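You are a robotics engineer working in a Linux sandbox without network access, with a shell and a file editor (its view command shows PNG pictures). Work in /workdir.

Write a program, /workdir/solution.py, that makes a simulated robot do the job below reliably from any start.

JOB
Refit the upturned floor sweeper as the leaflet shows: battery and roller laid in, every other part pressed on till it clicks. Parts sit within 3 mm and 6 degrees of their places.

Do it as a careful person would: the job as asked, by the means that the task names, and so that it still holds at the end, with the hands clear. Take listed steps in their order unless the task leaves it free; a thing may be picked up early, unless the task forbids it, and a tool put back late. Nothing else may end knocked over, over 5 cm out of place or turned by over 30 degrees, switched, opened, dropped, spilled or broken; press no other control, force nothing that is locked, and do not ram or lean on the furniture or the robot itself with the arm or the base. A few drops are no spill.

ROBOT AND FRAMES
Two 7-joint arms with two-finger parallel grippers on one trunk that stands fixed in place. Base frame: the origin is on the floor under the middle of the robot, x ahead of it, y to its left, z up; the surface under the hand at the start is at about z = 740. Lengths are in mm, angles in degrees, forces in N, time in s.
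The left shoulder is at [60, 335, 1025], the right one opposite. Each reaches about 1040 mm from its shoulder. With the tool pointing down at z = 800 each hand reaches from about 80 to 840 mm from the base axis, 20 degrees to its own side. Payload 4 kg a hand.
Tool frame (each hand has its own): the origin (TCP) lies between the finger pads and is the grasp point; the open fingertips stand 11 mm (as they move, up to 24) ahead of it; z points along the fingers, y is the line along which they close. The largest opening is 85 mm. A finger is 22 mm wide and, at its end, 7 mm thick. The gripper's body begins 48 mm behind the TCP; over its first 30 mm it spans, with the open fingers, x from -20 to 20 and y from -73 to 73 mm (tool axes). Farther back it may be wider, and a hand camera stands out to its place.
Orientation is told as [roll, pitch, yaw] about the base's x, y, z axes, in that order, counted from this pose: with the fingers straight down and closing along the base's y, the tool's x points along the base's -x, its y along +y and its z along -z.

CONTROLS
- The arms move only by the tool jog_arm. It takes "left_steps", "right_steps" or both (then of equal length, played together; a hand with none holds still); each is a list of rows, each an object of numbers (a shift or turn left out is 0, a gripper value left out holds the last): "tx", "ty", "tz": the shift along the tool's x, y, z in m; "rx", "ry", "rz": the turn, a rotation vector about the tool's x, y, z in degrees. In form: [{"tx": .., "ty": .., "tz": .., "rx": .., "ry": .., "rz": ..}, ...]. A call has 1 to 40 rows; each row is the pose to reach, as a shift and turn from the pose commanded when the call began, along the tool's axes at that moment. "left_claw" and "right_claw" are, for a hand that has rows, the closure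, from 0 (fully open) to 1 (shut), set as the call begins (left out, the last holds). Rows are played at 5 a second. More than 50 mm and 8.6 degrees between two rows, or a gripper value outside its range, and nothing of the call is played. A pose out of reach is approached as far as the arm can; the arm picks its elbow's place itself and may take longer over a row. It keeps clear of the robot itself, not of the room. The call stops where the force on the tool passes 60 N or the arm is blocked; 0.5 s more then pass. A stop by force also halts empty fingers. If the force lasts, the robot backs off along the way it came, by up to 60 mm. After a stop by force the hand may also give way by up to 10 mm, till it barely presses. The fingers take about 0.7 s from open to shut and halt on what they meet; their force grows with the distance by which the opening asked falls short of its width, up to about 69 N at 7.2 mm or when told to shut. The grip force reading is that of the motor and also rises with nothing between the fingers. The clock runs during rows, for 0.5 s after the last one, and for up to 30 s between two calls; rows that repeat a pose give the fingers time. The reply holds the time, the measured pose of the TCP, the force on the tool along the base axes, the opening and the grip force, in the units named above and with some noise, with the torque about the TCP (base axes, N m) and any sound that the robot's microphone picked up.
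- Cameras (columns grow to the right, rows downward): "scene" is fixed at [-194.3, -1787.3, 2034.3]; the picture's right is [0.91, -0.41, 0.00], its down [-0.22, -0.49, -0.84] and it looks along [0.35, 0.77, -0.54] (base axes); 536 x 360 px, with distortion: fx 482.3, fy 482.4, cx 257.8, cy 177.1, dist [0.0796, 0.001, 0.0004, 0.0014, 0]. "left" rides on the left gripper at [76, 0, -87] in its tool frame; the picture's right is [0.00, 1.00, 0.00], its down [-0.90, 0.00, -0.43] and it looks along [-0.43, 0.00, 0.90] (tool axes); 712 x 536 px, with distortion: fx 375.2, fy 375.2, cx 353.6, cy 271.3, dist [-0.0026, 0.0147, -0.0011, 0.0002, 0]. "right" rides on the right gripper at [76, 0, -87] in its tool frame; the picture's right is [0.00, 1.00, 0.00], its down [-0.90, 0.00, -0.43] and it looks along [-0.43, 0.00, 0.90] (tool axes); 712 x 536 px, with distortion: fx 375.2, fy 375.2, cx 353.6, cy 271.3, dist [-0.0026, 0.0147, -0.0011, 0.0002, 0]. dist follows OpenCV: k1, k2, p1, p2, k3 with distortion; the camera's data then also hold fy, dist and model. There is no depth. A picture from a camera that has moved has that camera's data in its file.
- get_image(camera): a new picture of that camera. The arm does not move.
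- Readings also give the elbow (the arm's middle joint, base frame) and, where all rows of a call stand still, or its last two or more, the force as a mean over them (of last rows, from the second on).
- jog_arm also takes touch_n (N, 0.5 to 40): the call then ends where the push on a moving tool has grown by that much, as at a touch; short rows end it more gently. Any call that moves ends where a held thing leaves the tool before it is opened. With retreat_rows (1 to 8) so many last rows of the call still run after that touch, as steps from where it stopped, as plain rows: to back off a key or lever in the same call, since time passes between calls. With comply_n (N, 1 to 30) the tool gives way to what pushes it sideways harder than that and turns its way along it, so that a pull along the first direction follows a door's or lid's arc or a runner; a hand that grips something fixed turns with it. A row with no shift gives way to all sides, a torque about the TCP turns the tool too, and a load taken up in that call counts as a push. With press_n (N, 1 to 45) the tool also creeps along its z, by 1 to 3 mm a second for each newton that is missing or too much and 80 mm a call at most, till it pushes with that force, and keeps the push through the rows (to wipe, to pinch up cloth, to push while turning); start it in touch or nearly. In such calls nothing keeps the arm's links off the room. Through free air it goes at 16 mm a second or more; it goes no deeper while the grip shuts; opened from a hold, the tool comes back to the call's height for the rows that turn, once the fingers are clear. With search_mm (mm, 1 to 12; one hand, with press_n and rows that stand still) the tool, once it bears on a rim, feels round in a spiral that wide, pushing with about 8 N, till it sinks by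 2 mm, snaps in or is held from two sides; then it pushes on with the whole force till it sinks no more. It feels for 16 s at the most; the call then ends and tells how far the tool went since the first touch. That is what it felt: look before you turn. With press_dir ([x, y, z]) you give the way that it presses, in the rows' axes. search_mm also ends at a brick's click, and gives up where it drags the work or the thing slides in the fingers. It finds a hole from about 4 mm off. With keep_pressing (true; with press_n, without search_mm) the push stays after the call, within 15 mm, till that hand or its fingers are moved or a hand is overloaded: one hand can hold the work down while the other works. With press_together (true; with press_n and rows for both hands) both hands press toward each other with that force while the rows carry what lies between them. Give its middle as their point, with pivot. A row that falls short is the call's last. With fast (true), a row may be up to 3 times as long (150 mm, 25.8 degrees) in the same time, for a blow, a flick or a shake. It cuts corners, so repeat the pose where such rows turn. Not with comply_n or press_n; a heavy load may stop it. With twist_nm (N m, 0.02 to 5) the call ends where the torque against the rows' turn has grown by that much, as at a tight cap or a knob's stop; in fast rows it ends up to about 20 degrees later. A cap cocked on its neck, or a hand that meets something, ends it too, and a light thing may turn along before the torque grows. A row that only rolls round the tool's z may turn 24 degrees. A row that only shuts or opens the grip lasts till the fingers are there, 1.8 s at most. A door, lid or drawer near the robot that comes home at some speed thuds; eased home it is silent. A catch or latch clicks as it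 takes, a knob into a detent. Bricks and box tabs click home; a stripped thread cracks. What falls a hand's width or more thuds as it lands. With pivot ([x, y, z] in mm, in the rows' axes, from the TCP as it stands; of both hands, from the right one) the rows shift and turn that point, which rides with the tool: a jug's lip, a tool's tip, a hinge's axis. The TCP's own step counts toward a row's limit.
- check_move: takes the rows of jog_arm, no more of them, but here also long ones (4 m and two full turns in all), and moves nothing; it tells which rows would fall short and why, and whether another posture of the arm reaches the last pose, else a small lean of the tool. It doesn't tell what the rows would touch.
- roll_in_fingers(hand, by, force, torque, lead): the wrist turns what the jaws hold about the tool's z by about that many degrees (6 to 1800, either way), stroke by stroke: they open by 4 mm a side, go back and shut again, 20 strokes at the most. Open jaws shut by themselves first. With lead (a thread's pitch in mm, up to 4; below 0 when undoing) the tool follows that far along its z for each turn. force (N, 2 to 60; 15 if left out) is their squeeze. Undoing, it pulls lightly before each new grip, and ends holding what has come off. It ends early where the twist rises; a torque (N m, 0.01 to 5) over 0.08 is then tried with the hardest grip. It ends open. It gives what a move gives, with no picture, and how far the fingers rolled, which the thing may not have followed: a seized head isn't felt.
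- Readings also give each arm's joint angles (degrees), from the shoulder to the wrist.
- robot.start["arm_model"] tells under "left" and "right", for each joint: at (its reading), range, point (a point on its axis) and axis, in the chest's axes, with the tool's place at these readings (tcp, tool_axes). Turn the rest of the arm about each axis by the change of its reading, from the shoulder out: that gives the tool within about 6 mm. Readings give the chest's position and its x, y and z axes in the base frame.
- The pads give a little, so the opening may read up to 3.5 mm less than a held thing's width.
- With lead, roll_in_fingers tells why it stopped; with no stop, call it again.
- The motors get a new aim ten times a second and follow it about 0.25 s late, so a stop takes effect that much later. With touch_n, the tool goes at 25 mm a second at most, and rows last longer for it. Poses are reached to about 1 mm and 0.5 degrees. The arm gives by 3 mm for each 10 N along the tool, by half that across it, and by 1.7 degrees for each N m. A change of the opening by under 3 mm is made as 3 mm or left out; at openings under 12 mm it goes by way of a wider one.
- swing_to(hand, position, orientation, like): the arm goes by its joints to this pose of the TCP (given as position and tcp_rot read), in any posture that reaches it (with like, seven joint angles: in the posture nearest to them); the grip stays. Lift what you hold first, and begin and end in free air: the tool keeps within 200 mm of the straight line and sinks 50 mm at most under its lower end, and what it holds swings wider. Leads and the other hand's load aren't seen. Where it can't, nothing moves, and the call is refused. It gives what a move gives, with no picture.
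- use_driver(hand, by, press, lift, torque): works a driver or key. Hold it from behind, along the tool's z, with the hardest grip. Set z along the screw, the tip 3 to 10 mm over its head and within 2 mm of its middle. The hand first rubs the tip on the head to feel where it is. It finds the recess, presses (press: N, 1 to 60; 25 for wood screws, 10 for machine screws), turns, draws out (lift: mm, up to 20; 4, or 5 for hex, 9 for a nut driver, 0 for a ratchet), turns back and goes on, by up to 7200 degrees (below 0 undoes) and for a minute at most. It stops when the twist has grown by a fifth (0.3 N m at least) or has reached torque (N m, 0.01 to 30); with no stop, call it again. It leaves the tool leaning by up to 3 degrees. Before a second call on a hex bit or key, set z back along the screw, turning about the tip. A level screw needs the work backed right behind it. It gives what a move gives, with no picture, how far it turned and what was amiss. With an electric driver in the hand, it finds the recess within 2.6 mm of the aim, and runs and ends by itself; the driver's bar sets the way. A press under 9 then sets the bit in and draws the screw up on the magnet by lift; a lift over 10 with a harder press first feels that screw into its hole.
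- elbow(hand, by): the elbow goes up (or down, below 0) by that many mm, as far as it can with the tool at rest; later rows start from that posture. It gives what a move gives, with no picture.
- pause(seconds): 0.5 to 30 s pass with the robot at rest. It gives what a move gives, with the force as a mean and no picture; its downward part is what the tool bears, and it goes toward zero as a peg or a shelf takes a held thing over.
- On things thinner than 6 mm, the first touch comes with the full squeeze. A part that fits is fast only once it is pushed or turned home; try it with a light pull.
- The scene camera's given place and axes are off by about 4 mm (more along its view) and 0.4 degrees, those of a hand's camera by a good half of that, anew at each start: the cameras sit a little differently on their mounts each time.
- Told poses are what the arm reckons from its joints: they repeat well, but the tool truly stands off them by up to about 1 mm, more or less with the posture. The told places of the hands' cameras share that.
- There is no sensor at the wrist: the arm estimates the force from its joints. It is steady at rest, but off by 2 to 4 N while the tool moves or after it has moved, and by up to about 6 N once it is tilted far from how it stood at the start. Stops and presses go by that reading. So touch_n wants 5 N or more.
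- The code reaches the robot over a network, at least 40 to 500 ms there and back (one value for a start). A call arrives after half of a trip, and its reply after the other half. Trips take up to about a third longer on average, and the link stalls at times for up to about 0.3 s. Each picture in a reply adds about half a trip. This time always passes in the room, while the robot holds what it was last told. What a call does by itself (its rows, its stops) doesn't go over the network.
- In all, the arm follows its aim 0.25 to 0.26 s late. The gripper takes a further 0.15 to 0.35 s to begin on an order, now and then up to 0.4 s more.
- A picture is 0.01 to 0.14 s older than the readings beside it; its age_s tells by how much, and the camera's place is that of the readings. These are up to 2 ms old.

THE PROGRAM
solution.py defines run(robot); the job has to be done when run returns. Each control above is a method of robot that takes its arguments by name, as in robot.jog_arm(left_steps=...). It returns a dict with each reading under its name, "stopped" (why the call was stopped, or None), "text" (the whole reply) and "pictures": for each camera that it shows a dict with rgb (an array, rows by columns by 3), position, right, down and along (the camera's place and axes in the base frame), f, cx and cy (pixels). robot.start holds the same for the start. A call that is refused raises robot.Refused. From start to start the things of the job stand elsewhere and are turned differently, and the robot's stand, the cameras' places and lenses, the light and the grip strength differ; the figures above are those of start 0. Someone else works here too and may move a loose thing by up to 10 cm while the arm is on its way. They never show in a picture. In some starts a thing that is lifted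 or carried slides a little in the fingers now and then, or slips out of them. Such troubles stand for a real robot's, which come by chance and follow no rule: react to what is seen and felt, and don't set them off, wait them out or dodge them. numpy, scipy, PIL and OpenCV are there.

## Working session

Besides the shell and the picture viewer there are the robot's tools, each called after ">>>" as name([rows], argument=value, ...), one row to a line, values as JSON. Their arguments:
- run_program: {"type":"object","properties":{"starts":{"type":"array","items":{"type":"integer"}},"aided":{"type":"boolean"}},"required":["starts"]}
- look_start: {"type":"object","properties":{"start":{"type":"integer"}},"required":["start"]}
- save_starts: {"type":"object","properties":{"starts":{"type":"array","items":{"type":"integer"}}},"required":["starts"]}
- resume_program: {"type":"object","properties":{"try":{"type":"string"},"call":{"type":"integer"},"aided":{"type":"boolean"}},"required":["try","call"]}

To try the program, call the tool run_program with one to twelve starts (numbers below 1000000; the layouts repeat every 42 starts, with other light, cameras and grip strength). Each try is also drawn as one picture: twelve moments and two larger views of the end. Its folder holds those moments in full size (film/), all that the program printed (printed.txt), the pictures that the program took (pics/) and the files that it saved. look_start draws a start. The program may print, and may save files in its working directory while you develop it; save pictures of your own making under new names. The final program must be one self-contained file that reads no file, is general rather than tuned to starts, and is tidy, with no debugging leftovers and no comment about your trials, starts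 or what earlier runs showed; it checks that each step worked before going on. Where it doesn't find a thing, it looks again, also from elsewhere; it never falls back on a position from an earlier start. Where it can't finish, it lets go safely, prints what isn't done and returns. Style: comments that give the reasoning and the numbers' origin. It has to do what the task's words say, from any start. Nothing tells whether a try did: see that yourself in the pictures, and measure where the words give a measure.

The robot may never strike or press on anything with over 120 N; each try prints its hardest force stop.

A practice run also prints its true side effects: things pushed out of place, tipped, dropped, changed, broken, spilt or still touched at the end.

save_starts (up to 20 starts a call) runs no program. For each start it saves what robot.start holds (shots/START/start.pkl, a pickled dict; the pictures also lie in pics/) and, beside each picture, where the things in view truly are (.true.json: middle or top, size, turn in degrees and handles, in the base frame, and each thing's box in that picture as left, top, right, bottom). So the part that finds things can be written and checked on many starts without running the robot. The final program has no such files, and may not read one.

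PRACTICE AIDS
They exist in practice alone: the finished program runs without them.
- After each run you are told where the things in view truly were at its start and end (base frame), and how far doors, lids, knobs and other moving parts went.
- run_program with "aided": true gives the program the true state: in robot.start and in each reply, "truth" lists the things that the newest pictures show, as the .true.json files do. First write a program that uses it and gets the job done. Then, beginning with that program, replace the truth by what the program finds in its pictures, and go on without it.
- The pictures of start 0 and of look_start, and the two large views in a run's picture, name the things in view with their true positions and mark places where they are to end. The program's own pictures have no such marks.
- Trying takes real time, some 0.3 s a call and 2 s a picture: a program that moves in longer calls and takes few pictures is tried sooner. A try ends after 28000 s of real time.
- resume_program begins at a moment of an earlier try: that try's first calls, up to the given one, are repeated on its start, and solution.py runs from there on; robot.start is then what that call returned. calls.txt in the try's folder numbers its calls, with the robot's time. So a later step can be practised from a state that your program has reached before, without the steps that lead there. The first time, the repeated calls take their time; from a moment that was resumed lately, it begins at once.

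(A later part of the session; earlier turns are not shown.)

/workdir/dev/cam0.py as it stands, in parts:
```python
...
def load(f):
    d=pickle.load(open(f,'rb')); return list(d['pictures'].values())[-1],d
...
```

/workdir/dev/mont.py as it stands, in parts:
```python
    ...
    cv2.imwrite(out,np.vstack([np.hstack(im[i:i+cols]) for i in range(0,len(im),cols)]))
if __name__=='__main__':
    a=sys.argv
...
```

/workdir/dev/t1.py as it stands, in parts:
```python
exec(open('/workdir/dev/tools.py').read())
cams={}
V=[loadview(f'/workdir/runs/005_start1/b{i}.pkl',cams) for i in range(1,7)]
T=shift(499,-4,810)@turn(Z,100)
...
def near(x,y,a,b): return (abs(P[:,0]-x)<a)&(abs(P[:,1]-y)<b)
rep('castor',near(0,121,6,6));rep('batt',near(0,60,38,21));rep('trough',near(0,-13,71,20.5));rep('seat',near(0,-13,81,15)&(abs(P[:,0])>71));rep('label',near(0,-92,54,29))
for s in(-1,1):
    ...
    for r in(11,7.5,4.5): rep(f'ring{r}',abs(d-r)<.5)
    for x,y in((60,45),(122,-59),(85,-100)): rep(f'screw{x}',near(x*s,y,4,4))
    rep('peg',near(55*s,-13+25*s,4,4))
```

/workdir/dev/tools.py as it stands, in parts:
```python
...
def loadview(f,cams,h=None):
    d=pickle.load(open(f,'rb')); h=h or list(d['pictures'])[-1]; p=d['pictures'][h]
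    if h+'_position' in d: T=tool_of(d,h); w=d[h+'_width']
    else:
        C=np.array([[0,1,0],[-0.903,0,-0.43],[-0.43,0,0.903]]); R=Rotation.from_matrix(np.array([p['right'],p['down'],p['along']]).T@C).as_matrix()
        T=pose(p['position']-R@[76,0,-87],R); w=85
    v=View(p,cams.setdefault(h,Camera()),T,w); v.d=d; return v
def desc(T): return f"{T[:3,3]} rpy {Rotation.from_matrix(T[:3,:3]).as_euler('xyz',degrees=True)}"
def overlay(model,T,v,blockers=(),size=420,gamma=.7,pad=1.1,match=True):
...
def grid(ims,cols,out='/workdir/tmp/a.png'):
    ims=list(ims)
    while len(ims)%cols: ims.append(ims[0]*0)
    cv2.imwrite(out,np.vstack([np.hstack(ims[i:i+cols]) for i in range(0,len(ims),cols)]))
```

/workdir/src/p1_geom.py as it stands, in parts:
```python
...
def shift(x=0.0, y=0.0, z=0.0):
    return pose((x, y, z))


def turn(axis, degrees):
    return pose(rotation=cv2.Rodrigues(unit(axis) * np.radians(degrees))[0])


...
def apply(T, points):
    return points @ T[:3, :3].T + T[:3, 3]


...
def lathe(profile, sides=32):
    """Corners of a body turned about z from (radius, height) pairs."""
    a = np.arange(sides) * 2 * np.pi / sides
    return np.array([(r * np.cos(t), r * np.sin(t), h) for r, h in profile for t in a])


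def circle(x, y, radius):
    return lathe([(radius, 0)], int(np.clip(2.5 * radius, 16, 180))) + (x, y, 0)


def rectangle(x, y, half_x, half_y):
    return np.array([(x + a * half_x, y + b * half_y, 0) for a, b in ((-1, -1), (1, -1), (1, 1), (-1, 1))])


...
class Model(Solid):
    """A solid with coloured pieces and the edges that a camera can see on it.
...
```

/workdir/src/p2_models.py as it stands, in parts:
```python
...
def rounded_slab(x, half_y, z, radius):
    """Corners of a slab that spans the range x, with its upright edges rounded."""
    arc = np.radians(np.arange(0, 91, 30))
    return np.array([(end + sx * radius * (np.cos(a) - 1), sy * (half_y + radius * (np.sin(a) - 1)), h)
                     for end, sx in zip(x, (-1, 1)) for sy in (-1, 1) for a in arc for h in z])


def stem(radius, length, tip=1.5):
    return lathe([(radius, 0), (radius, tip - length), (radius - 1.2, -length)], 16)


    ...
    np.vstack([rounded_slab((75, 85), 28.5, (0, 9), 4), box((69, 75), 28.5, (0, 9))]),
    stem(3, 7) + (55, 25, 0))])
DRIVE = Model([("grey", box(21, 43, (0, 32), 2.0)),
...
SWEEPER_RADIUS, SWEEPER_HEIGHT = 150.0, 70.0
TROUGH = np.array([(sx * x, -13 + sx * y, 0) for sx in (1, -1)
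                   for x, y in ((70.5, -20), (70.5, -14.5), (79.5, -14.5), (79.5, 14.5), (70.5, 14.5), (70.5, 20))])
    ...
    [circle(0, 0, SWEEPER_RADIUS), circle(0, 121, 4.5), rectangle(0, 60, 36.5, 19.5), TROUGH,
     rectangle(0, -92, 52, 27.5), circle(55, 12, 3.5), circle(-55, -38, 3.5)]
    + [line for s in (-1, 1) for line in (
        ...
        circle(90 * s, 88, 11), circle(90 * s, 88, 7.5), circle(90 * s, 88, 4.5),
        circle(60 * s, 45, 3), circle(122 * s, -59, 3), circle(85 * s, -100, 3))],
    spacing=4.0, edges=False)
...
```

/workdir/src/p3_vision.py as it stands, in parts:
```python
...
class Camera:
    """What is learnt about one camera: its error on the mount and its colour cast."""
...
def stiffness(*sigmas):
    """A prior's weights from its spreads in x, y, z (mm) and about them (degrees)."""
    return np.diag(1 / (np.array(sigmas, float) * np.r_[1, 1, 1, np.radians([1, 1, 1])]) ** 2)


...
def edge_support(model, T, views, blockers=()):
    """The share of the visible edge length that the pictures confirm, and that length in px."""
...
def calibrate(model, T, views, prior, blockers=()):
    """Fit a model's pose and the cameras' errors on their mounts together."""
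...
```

View /workdir/start0/pics/000_scene.png

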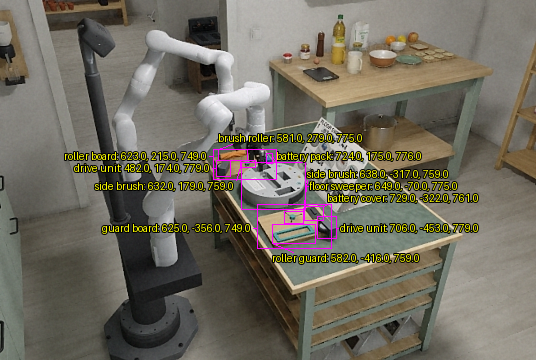

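View /workdir/start0/pics/000_left.png

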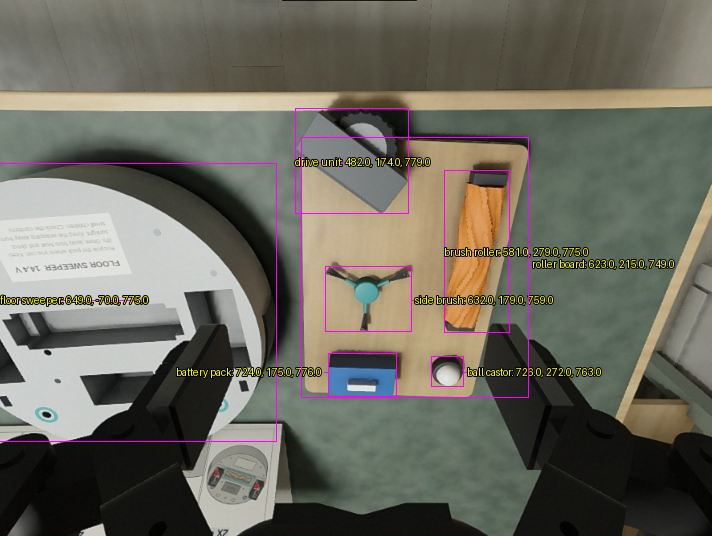

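```bash
cd /workdir && cat shots/1/pics/*left*.true.json | head -120; ls shots/1/pics; cat dev/tab2.py; ls runs/005_start1 runs/006_start1 runs/007_start1 runs/009_start24
```

```text
{"time_s": 0.0, "things": [{"name": "floor sweeper", "centre": [517.0, 21.0, 775.0], "size": [300.0, 300.0, 70.0], "yaw": 100.0, "tilt": 0, "foot_top_z": [740.0, 810.0], "box": [-12, 4, 305, 348]}, {"name": "battery pack", "centre": [625.0, 283.0, 776.0], "size": [72.0, 38.0, 36.0], "yaw": -91.0, "tilt": 0, "foot_top_z": [758.0, 794.0], "box": [374, 275, 444, 317]}, {"name": "brush roller", "centre": [479.0, 383.0, 775.0], "size": [158.0, 33.0, 33.0], "yaw": -1.0, "tilt": 0, "foot_top_z": [758.0, 791.0], "box": [493, 64, 566, 243]}, {"name": "battery cover", "centre": [632.0, -230.0, 761.0], "size": [86.0, 50.0, 19.0], "yaw": -90.0, "tilt": 0, "foot_top_z": [752.0, 771.0], "box": [-6, 296, 2, 316]}, {"name": "roller guard", "centre": [564.0, -385.0, 756.0], "size": [170.0, 57.0, 16.0], "yaw": -27.0, "tilt": 13, "foot_top_z": [733.0, 779.0]}, {"name": "drive unit", "centre": [417.0, 287.0, 788.0], "size": [42.0, 86.0, 61.0], "yaw": -1.0, "tilt": 0, "foot_top_z": [758.0, 819.0], "box": [377, 57, 488, 116]}, {"name": "side brush", "centre": [532.0, 285.0, 759.0], "size": [82.0, 71.0, 23.0], "yaw": -91.0, "tilt": 0, "foot_top_z": [748.0, 771.0], "box": [375, 177, 460, 248]}, {"name": "drive unit", "centre": [450.0, -211.0, 779.0], "size": [42.0, 86.0, 61.0], "yaw": -30.0, "tilt": 90, "foot_top_z": [758.0, 800.0]}, {"name": "side brush", "centre": [541.0, -230.0, 759.0], "size": [82.0, 71.0, 23.0], "yaw": -90.0, "tilt": 0, "foot_top_z": [748.0, 771.0]}, {"name": "ball castor", "centre": [731.0, 389.0, 757.0], "size": [34.0, 34.0, 38.0], "yaw": 102.0, "tilt": 136, "foot_top_z": [728.0, 786.0], "box":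 [470, 351, 479, 374]}, {"name": "roller board", "centre": [522.0, 320.0, 749.0], "size": [200.0, 290.0, 18.0], "yaw": -91.0, "tilt": 0, "foot_top_z": [740.0, 758.0], "box": [350, 33, 584, 323]}, {"name": "guard board", "centre": [530.0, -270.0, 749.0], "size": [200.0, 290.0, 18.0], "yaw": -90.0, "tilt": 0, "foot_top_z": [740.0, 758.0], "box": [-6, 266, 34, 327]}, {"name": "sweeper leaflet", "centre": [831.0, 50.0, 873.0], "size": [420.0, 193.0, 265.0], "yaw": -97.0, "tilt": 0, "foot_top_z": [740.0, 1005.0], "box": [4, 342, 389, 546]}]}000_left.json
000_left.png
000_left.true.json
000_right.json
000_right.png
000_right.true.json
000_scene.json
000_scene.png
000_scene.true.json
import json,pickle,numpy as np
A={}
for s in range(32):
    t={}
    for c in('scene','left','right'):
        for x in json.load(open(f'shots/{s}/pics/000_{c}.true.json'))['things']:
            t[(x['name'],tuple(x['centre']))]=x
    for x in t.values(): A.setdefault(x['name'],[]).append((s,x))
for n in ['floor sweeper','sweeper leaflet','brush roller','roller guard','drive unit','ball castor']:
    print(n)
    print('; '.join(f"{s}:{[int(v) for v in x['centre']]} y{int(x['yaw'])} t{x['tilt']}" for s,x in A[n]))
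for n in ['battery pack','battery cover','side brush','roller board','guard board']:
    c=np.array([x['centre']+[x['yaw'],x['tilt']] for s,x in A[n]])
    print(n,len(c),c.min(0),c.max(0))
print(A.keys())
runs/005_start1:
a0.pkl
a1.pkl
a2.pkl
a3.pkl
a4.pkl
a5.pkl
a6.pkl
a7.pkl
b0.pkl
b1.pkl
b2.pkl
b3.pkl
b4.pkl
b5.pkl
b6.pkl
calls.txt
film
film.png
pics
printed.txt
solution.py

runs/006_start1:
c00.pkl
c01.pkl
c02.pkl
c03.pkl
c04.pkl
c05.pkl
c06.pkl
c07.pkl
c08.pkl
c09.pkl
c10.pkl
c11.pkl
c12.pkl
c13.pkl
c14.pkl
c15.pkl
c16.pkl
c17.pkl
c18.pkl
c19.pkl
c20.pkl
c21.pkl
c22.pkl
c23.pkl
c24.pkl
c25.pkl
c26.pkl
c27.pkl
c28.pkl
c29.pkl
c30.pkl
c31.pkl
calls.txt
film
film.png
pics
printed.txt
solution.py

runs/007_start1:
c00.pkl
c01.pkl
c02.pkl
c03.pkl
c04.pkl
c05.pkl
c06.pkl
c07.pkl
c08.pkl
c09.pkl
c10.pkl
c11.pkl
c12.pkl
c13.pkl
c14.pkl
c15.pkl
c16.pkl
c17.pkl
c18.pkl
c19.pkl
c20.pkl
c21.pkl
c22.pkl
c23.pkl
calls.txt
film
film.png
pics
printed.txt
solution.py

runs/009_start24:
calls.txt
film
film.png
g0.pkl
g1.pkl
g2.pkl
h00.pkl
h03.pkl
h06.pkl
h09.pkl
h12.pkl
pics
printed.txt
solution.py
u00.pkl
u01.pkl
u02.pkl
u03.pkl
u04.pkl
u05.pkl
u06.pkl
u07.pkl
u08.pkl
u09.pkl
u10.pkl
u11.pkl
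u12.pkl
u13.pkl
u14.pkl
```

```bash
cd /workdir && python - <<'E'
import re
s=open('src/p2_models.py').read()
s=s.replace("(sx * x, -13 + sx * y, 0)","(sx * x, -14 + sx * y, 0)").replace("circle(55, 12, 3.5), circle(-55, -38, 3.5)","circle(55, 10.5, 3.5), circle(-55, -38.5, 3.5)").replace("circle(122 * s, -59, 3)","circle(122 * s, -60, 3)").replace("(55, 25, 0)","(55, 24.5, 0)")
open('src/p2_models.py','w').write(s)
s=open('dev/t1.py').read()
s=s.replace("near(0,-13","near(0,-14").replace("(122,-59)","(122,-60)").replace("-13+25*s","-14+24.5*s")
open('dev/t1.py','w').write(s)
E
python dev/t1.py
```

```text
0.259016752243042 [499.03  -3.74 809.17] rpy [ -0.05  -0.02 100.5 ] [ 1.33  1.18 -2.3 ] rpy [ 0.12  0.13 -0.01] (np.float64(0.8421058609574249), np.float64(21234.296677037855)) [0.0023757293820381165, 0.002361191203817725, 0.0023726103827357292, 0.0023954410571604967, 0.0023877164348959923, 0.002449639607220888]
[499.01  -3.79 809.26] rpy [ -0.2    0.02 100.51]
[499.06  -3.69 809.21] rpy [  0.09   0.02 100.49]
[498.95  -3.55 809.18] rpy [ -0.01  -0.02 100.5 ]
[499.2   -3.8  809.15] rpy [  0.06  -0.01 100.51]
[499.    -3.83 809.23] rpy [ -0.08   0.01 100.49]
[498.98  -3.73 809.2 ] rpy [ -0.04  -0.   100.49]
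rim 428 dx dy grow [ 0.03 -0.09 -0.17]
castor 59 dx dy grow [-0.03 -0.06  0.05]
batt 294 dx dy grow [ 0.02 -0.03  0.14]
trough 424 dx dy grow [-0.04 -0.    0.09]
seat 117 dx dy grow [0.   0.03 0.11]
label 351 dx dy grow [ 0.04 -0.15 -0.17]
well 208 dx dy grow [0.09 0.02 0.16]
gold 52 dx dy grow [-0.09  0.09  0.05]
black 29 dx dy grow [-0.03  0.09 -0.02]
ring11 73 dx dy grow [-0.03  0.06  0.04]
ring7.5 50 dx dy grow [-0.03  0.06  0.01]
ring4.5 48 dx dy grow [0.08 0.01 0.06]
screw60 80 dx dy grow [-0.02  0.06  0.  ]
screw122 15 dx dy grow [-0.48 -0.08 -0.25]
screw85 48 dx dy grow [-0.07 -0.15  0.  ]
peg 80 dx dy grow [ 0.01 -0.01 -0.05]
well 320 dx dy grow [-0.02  0.01  0.14]
gold 49 dx dy grow [0.01 0.08 0.02]
black 45 dx dy grow [0.08 0.06 0.01]
ring11 108 dx dy grow [0.07 0.08 0.03]
ring7.5 72 dx dy grow [0.07 0.07 0.04]
ring4.5 64 dx dy grow [-0.04 -0.01  0.08]
screw60 96 dx dy grow [ 0.1   0.09 -0.03]
screw122 64 dx dy grow [ 0.18 -0.03 -0.02]
screw85 80 dx dy grow [ 0.15 -0.12 -0.03]
peg 96 dx dy grow [ 0.02  0.04 -0.06]
```

View /workdir/tmp/a.png

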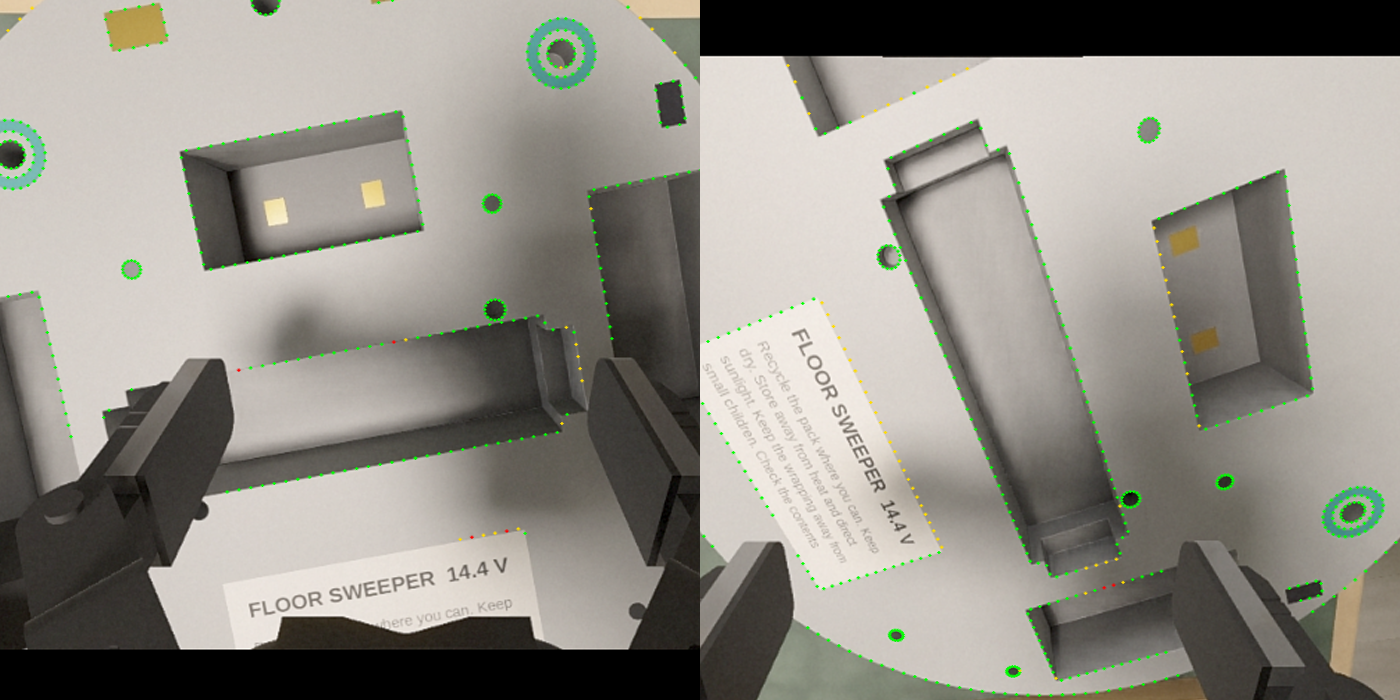

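```bash
cd /workdir && cat > dev/t2.py <<'E'
exec(open('/workdir/dev/tools.py').read())
cams={}
V=[loadview(f'/workdir/runs/005_start1/b{i}.pkl',cams) for i in range(1,7)]
T=calibrate(SWEEPER,shift(499,-4,810)@turn(Z,100),V,stiffness(30,30,5,.3,.3,10))
pickle.dump(cams['left'].error,open('/workdir/tmp/err1.pkl','wb'))
def scan(name,line,zs):
    M=Model([("white",box(1,1,(-500,-499)))],[line],spacing=2.,edges=False)
    sc=[edge_support(M,T@shift(z=-z),V)[0] for z in zs]
    o=np.argsort(sc)[::-1]; pk=[i for i in o if 0<i<len(zs)-1 and sc[i]>=sc[i-1] and sc[i]>=sc[i+1]][:4]
    print(name,[(zs[i],round(float(sc[i]),2)) for i in pk])
zs=np.arange(3,60,.5)
scan('batt',rectangle(0,60,36.5,19.5),zs)
scan('well+',rectangle(113,0,21.5,43.5),zs)
scan('well-',rectangle(-113,0,21.5,43.5),zs)
scan('trough',rectangle(0,-14,70.5,20),zs)
scan('seat+',rectangle(75,-14,4.5,14.5),zs)
scan('seat-',rectangle(-75,-14,4.5,14.5),zs)
scan('castor',circle(0,121,4.5),zs)
scan('brush',circle(90,88,4.5),zs)
scan('brush',circle(-90,88,4.5),zs)
scan('peg',circle(-55,-38.5,3.5),zs)
E
python dev/t2.py
cat > dev/t3.py <<'E'
exec(open('/workdir/dev/tools.py').read())
def fitall(model,T,files,prior,name):
    cams={}
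    V=[loadview(f,cams) for f in files]
    if 'left' in cams: cams['left'].error=pickle.load(open('/workdir/tmp/err1.pkl','rb')); T=fit(model,T,V,prior); T=fit(model,T,V,prior)
    else: T=calibrate(model,T,V,prior)
    print(name,desc(T),edge_support(model,T,V))
    return [overlay(model,T,v,size=380) for v in V]
F=lambda r,a: [f'/workdir/runs/00{r}_start1/c{i:02d}.pkl' for i in range(a,a+4)]
P=stiffness(10,10,3,3,3,20)
ims=fitall(BATTERY,shift(625,283,758)@turn(Z,-91),F(6,0),P,'battery')
ims+=fitall(COVER,shift(632,-230,758)@turn(Z,-90),F(6,20),P,'cover')
ims+=fitall(ROLLER,shift(479,383,774.5)@turn(Z,-1),F(7,4),P,'roller')
grid(ims,4)
ims=fitall(BRUSH,shift(532,285,758)@turn(Z,-91),F(7,8),P,'brush')
ims+=fitall(DRIVE,shift(417,287,758)@turn(Z,-1),F(7,12),P,'drive')
grid(ims,4,'/workdir/tmp/b.png')
E
python dev/t3.py
```

```text
batt [(np.float64(41.5), 0.37), (np.float64(35.0), 0.12), (np.float64(57.0), 0.08), (np.float64(47.5), 0.05)]
well+ [(np.float64(34.5), 0.49), (np.float64(19.0), 0.18), (np.float64(52.5), 0.11), (np.float64(49.0), 0.1)]
well- [(np.float64(35.5), 0.26), (np.float64(40.0), 0.23), (np.float64(31.5), 0.2), (np.float64(55.0), 0.12)]
trough [(np.float64(28.5), 0.47), (np.float64(15.5), 0.34), (np.float64(22.5), 0.3), (np.float64(58.0), 0.18)]
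seat+ [(np.float64(15.5), 0.46), (np.float64(27.5), 0.27), (np.float64(31.5), 0.24), (np.float64(22.0), 0.18)]
seat- [(np.float64(16.0), 0.65), (np.float64(28.5), 0.36), (np.float64(7.5), 0.34), (np.float64(41.0), 0.29)]
castor [(np.float64(12.0), 0.08), (np.float64(19.0), 0.08), (np.float64(20.5), 0.08), (np.float64(9.0), 0.06)]
brush [(np.float64(11.5), 0.23), (np.float64(9.0), 0.2), (np.float64(8.0), 0.2), (np.float64(20.0), 0.12)]
brush [(np.float64(4.0), 0.3), (np.float64(10.0), 0.2), (np.float64(21.5), 0.1), (np.float64(16.0), 0.1)]
peg [(np.float64(9.0), 0.23), (np.float64(41.0), 0.16), (np.float64(13.0), 0.16), (np.float64(17.5), 0.14)]
battery [624.19 283.83 756.9 ] rpy [  0.12   0.11 -91.01] (np.float64(0.7474477743382688), np.float64(3430.5744591183916))
cover [ 632.25 -230.29  756.82] rpy [  0.79  -0.2  -89.84] (np.float64(0.6590828713610778), np.float64(4146.221411207183))
roller [477.84 383.7  774.42] rpy [ 0.55 -0.17 -1.07] (np.float64(0.56793769422852), np.float64(3862.7481891517323))
brush [535.8  286.26 752.28] rpy [ 17.01   9.75 -84.58] (np.float64(0.13841298958637402), np.float64(2873.902699625488))
drive [417.77 287.52 759.63] rpy [-0.27 -2.84 -1.14] (np.float64(0.5964115513851123), np.float64(3975.8311556301155))
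```

View /workdir/tmp/a.png

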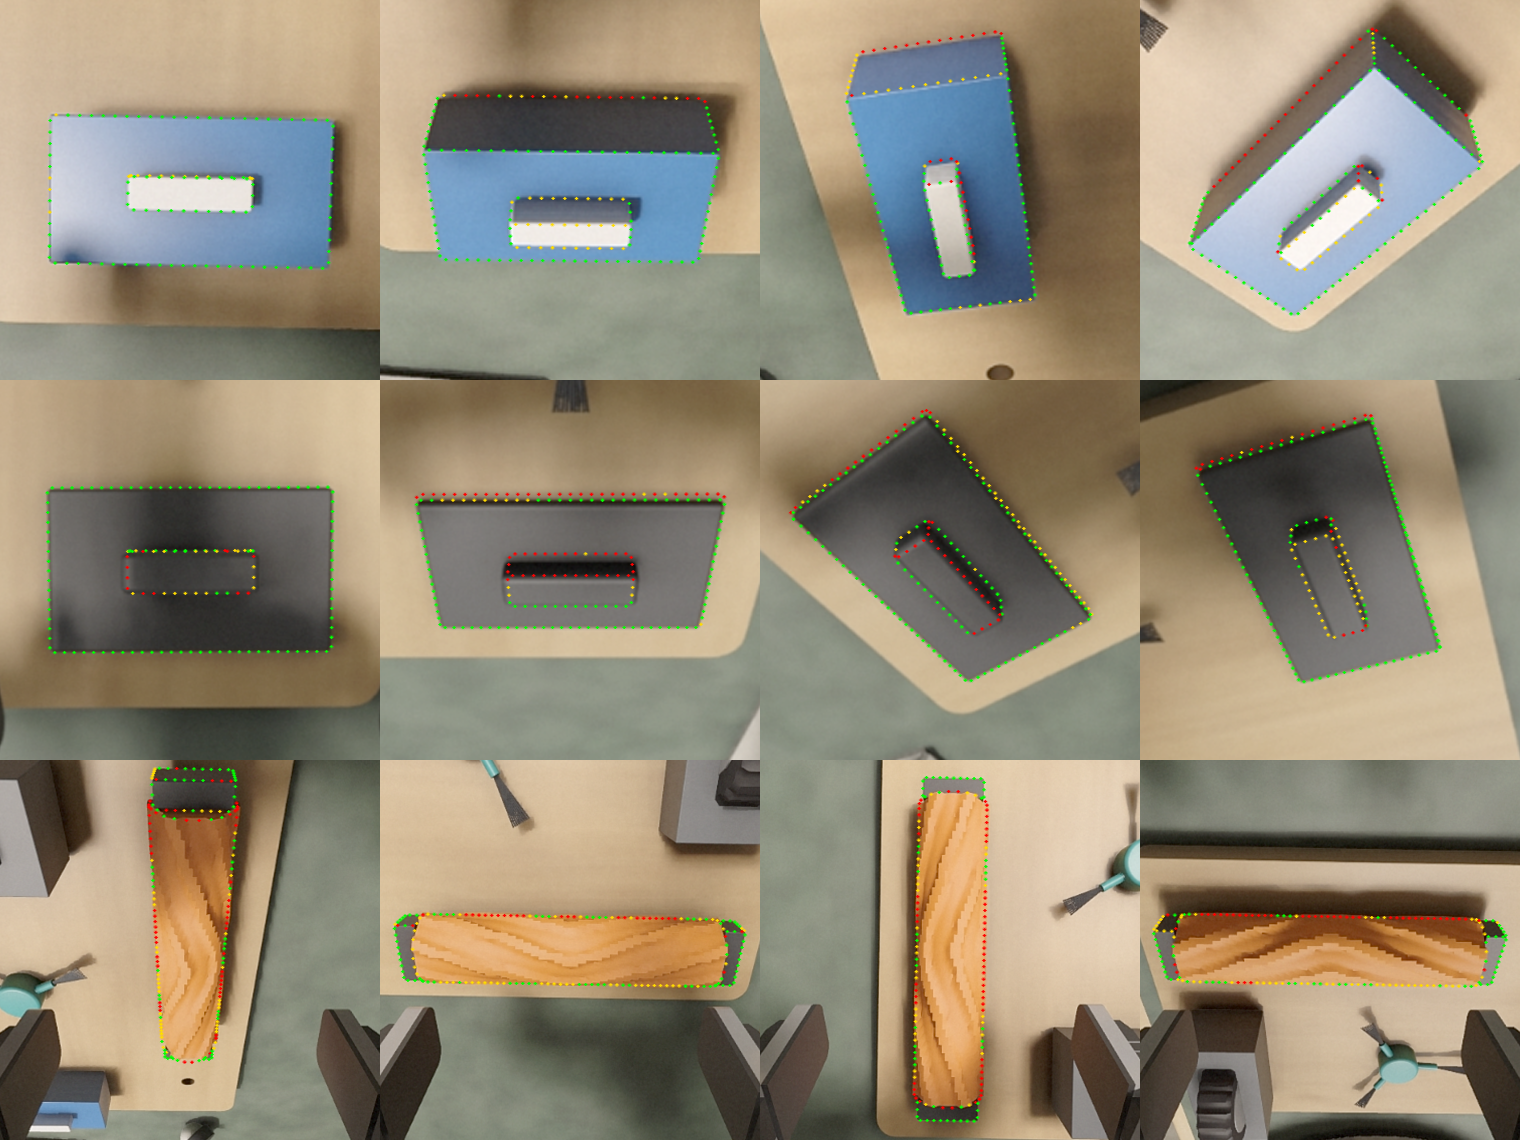

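View /workdir/tmp/b.png

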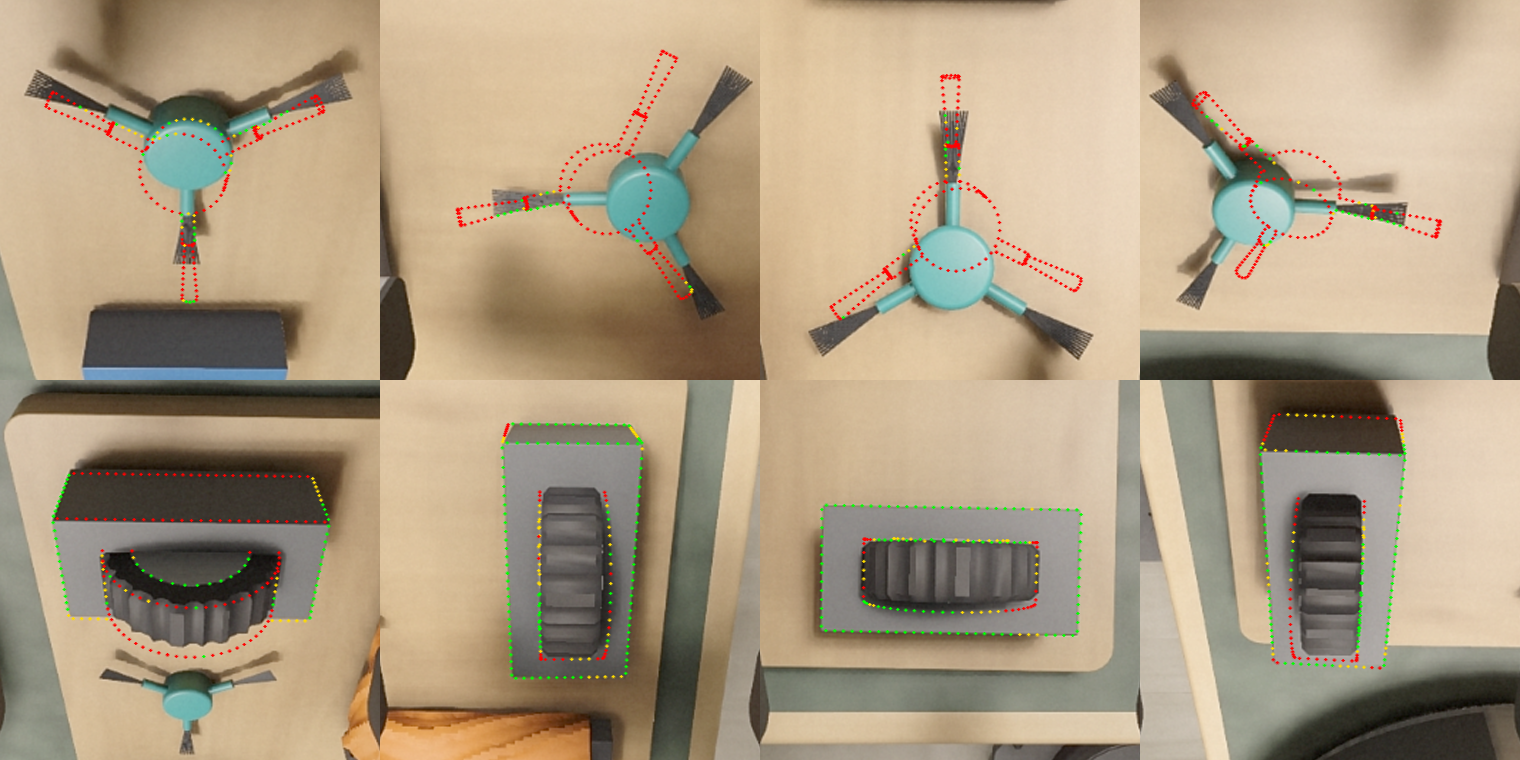

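```bash
cd /workdir && cat > dev/t4.py <<'E'
exec(open('/workdir/dev/tools.py').read())
F=lambda r,a: [f'/workdir/runs/00{r}_start1/c{i:02d}.pkl' for i in range(a,a+4)]
cams={'left':Camera(),'right':Camera()}; cams['left'].error=pickle.load(open('/workdir/tmp/err1.pkl','rb'))
def tune(name,mk,p,T,files,prior,steps=(1,.5,.25)):
    V=[loadview(f,cams) for f in files]
    T=fit(mk(**p),T,V,prior); A=T
    if 'right' in V[0].d['pictures']: T=calibrate(mk(**p),T,V,prior)
    def sc(p):
        m=mk(**p); t=fit(m,T,V,prior,A,FINE); return edge_support(m,t,V)[0],t
    best,T=sc(p)
    for st in steps:
        for _ in range(2):
            ch=False
            for k in p:
                for d in(st,-st):
                    q={**p,k:p[k]+d}
                    try: s,t=sc(q)
                    except Exception as e: continue
                    if s>best+1e-3: best,T,p=s,t,q; ch=True; break
            if not ch: break
    print(name,p,round(best,3),desc(T),flush=True)
    return [overlay(mk(**p),T,v,size=380) for v in V]
P=stiffness(10,10,3,.5,.5,20)
if __name__=='__main__':
    ims=tune('drive',lambda h,R,w,r,cz,c: Model([("grey", box(21, 43, (0, h), c)),("dark", apply(shift(z=cz) @ ALONG_X, lathe([(R, -w), (R, w)]))),("white", apply(shift(z=cz) @ ALONG_X, lathe([(r, -w-.4), (r, w+.4)])))]),dict(h=35,R=26,w=9,r=18,cz=35,c=1.5),shift(417,287,757)@turn(Z,-1),F(7,12),P)
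    ims+=tune('brush',lambda h,R,z,a,r1,r2,e,w: Model([("teal", lathe([(R, 0), (R, h)])), ("dark", stem(4, 10))]+ [(colour, apply(turn(Z, 90 + k * 120) @ shift(z=z) @ turn(Y, a), lathe(profile, 12))) for k in range(3) for colour, profile in (("teal", [(2, 11), (2, r1)]), ("bristle", [(1.2, r1), (w, r2)]))], spacing=2.0),dict(h=12.6,R=13,z=5.6,a=82,r1=25.5,r2=45,e=0,w=3),shift(522,285,757)@turn(Z,-91),F(7,8),P)
    ims+=tune('battery',lambda h,a,b,t,c: Model([("blue", box(36, 19, (0, h), c)), ("white", box(a, b, (h, t)))]),dict(h=26,a=15,b=4,t=36,c=1.2),shift(624,284,757)@turn(Z,-91),F(6,0),P)
    grid(ims,4)
E
python dev/t4.py
```

```text
drive {'h': 35.75, 'R': 25, 'w': 9, 'r': 18, 'cz': 34.5, 'c': 4.0} 0.754 [416.57 287.71 755.91] rpy [-0.01 -0.32 -1.17]
brush {'h': 11.6, 'R': 12.5, 'z': 5.1, 'a': 83, 'r1': 25.5, 'r2': 46, 'e': 0, 'w': 4} 0.744 [521.31 285.73 757.4 ] rpy [ -0.13  -0.26 -91.14]
battery {'h': 27, 'a': 14.75, 'b': 4, 't': 36, 'c': 3.7} 0.795 [624.   283.93 756.06] rpy [ -0.25   0.17 -91.  ]
```

View /workdir/tmp/a.png

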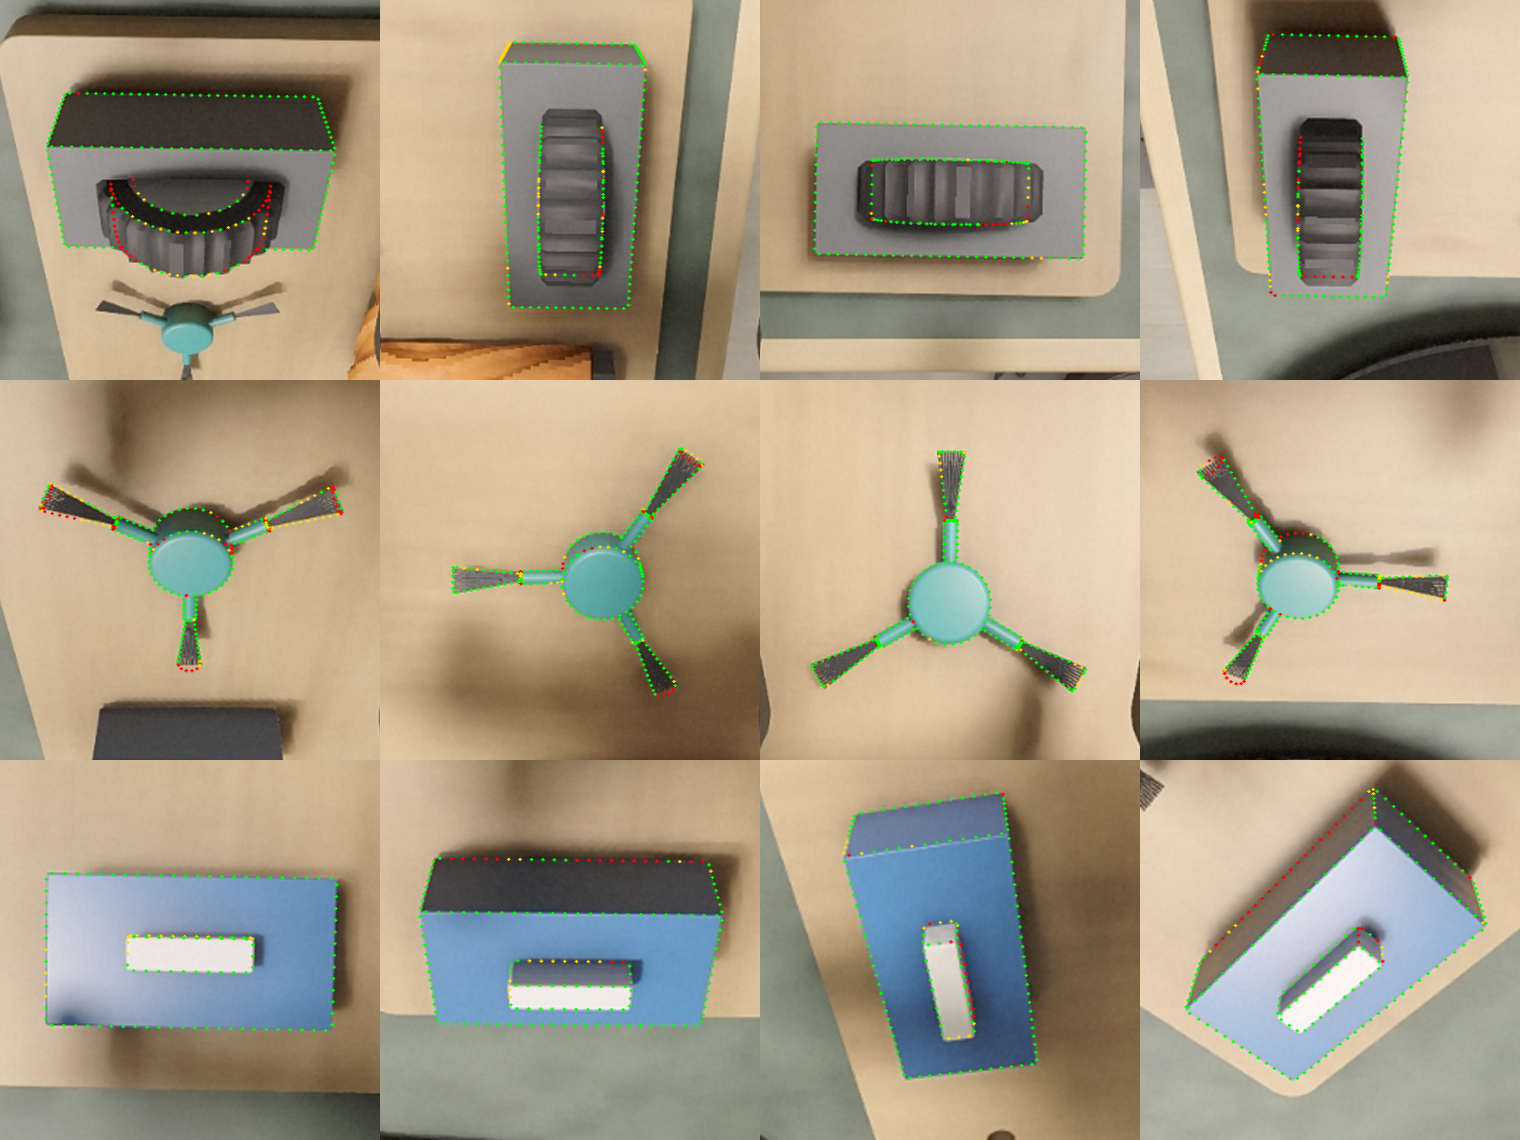

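```bash
cd /workdir && cat > dev/t5.py <<'E'
__name__='x'
exec(open('/workdir/dev/t4.py').read())
def best_of(model,Ts,files,prior):
    V=[loadview(f,cams) for f in files]
    r=[(edge_support(model,t,V)[0],i,t) for i,t in enumerate(fit(model,fit(model,T,V,prior),V,prior) for T in Ts)]
    r.sort(key=lambda a:-a[0]); print([round(a[0],2) for a in r[:6]]); return r[0][2]
drv=lambda h,R,w,r,cz,c,b: Model([("grey", box(21, 43, (0, h), c)),("dark", apply(shift(z=cz) @ ALONG_X, lathe([(R-b,-w),(R, -w+b), (R, w-b),(R-b,w)]))),("white", apply(shift(z=cz) @ ALONG_X, lathe([(r, -w-.4), (r, w+.4)])))])
p=dict(h=35,R=28,w=10,r=18,cz=33,c=3,b=1.5)
Ts=[shift(450,-211,778)@turn(Z,y)@turn(Y,90)@shift(z=-30.5) for y in range(0,360,30)]
T=best_of(drv(**p),Ts,F(7,20),P)
ims=tune('drive',drv,p,T,F(7,20),P,(.5,.25))
ims+=tune('drive',drv,p,shift(416.6,287.7,757)@turn(Z,-1),F(7,12),P,(.5,.25))
cas=lambda h,R,r,cz,s,b: Model([("dark", lathe([(R-b, 0),(R,b), (R, h-b),(R-b,h)])),("white", lathe([(r * np.cos(a), cz + r * np.sin(a)) for a in np.radians([-12,4.4, 20, 37, 54, 71, 88])], 20)),("steel", stem(4, s))], spacing=2.0)
p=dict(h=12,R=17,r=13,cz=11,s=14,b=.3)
Ts=[shift(731,389,756)@turn(Z,y)@turn(Y,136)@shift(z=-5) for y in range(0,360,30)]
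P2=stiffness(10,10,3,10,10,20)
T=best_of(cas(**p),Ts,F(7,0),P2)
ims+=tune('castor',cas,p,T,F(7,0),P2,(.5,.25))
grid(ims,4)
gd=lambda a,b,c,d,h,r: Model([("teal", apply(T, corners)) for T in HALF_TURN for corners in (box(a, (b, d), (0, h)),np.vstack([rounded_slab((75, c), d, (0, h), r), box((a, 75), d, (0, h))]),stem(3, 7) + (55, 24.5, 0))])
p=dict(a=69,b=18.5,c=85,d=28.5,h=9,r=4)
Ts=[shift(564,-385,755)@turn(Z,-27)@turn(Y,t)@shift(z=-1) for t in(13,-13)]
T=best_of(gd(**p),Ts,F(7,16),P2)
ims=tune('guard',gd,p,T,F(7,16),P2)
ims+=tune('cover',lambda a,b,t,h:Model([("dark", box(36, 19, (-6, 0), 1.2)), ("dark", box(43, 25, (0, h))), ("dark", box(a, b, (h, t)))]),dict(a=18,b=6,t=13,h=3),shift(632,-230,757)@turn(Z,-90),F(6,20),P)
ims+=tune('roller',lambda R,a,b,c,e:Model([("orange", apply(ALONG_X, lathe([(R, -a), (R, a)], 24))),("dark", box((a, e), b, (-c, c))), ("dark", box((-e, -a), b, (-c, c)))]),dict(R=16.2,a=69,b=14,c=7,e=79),shift(478,383.7,773.5)@turn(Z,-1),F(7,4),P2)
grid(ims,4,'/workdir/tmp/b.png')
E
python dev/t5.py
```

```text
[np.float64(0.39), np.float64(0.16), np.float64(0.14), np.float64(0.14), np.float64(0.11), np.float64(0.11)]
drive {'h': 35, 'R': 27.5, 'w': 9.5, 'r': 18.5, 'cz': 33, 'c': 3, 'b': 2.0} 0.731 [ 424.86 -229.58  778.9 ] rpy [23.72 89.69 58.45]
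drive {'h': 35.5, 'R': 28.5, 'w': 9.0, 'r': 16.5, 'cz': 32.25, 'c': 3.5, 'b': 1.5} 0.771 [416.66 287.71 756.17] rpy [-0.   -0.45 -1.15]
[np.float64(0.68), np.float64(0.67), np.float64(0.38), np.float64(0.38), np.float64(0.36), np.float64(0.35)]
castor {'h': 11.0, 'R': 17, 'r': 13, 'cz': 11.25, 's': 14, 'b': 0.3} 0.719 [731.5  392.86 759.73] rpy [-170.13   41.63   87.31]
[np.float64(0.78), np.float64(0.26)]
guard {'a': 70.75, 'b': 18.5, 'c': 85, 'd': 28.5, 'h': 8.75, 'r': 4} 0.859 [ 564.41 -385.11  754.44] rpy [ 11.84   5.98 -26.8 ]
cover {'a': 19, 'b': 4.75, 't': 11.5, 'h': 3.5} 0.772 [ 632.28 -230.58  758.26] rpy [ -0.55   0.   -89.8 ]
roller {'R': 16.95, 'a': 69, 'b': 13.75, 'c': 7.75, 'e': 78.75} 0.694 [477.91 383.67 774.01] rpy [ 0.   -0.05 -1.08]
```

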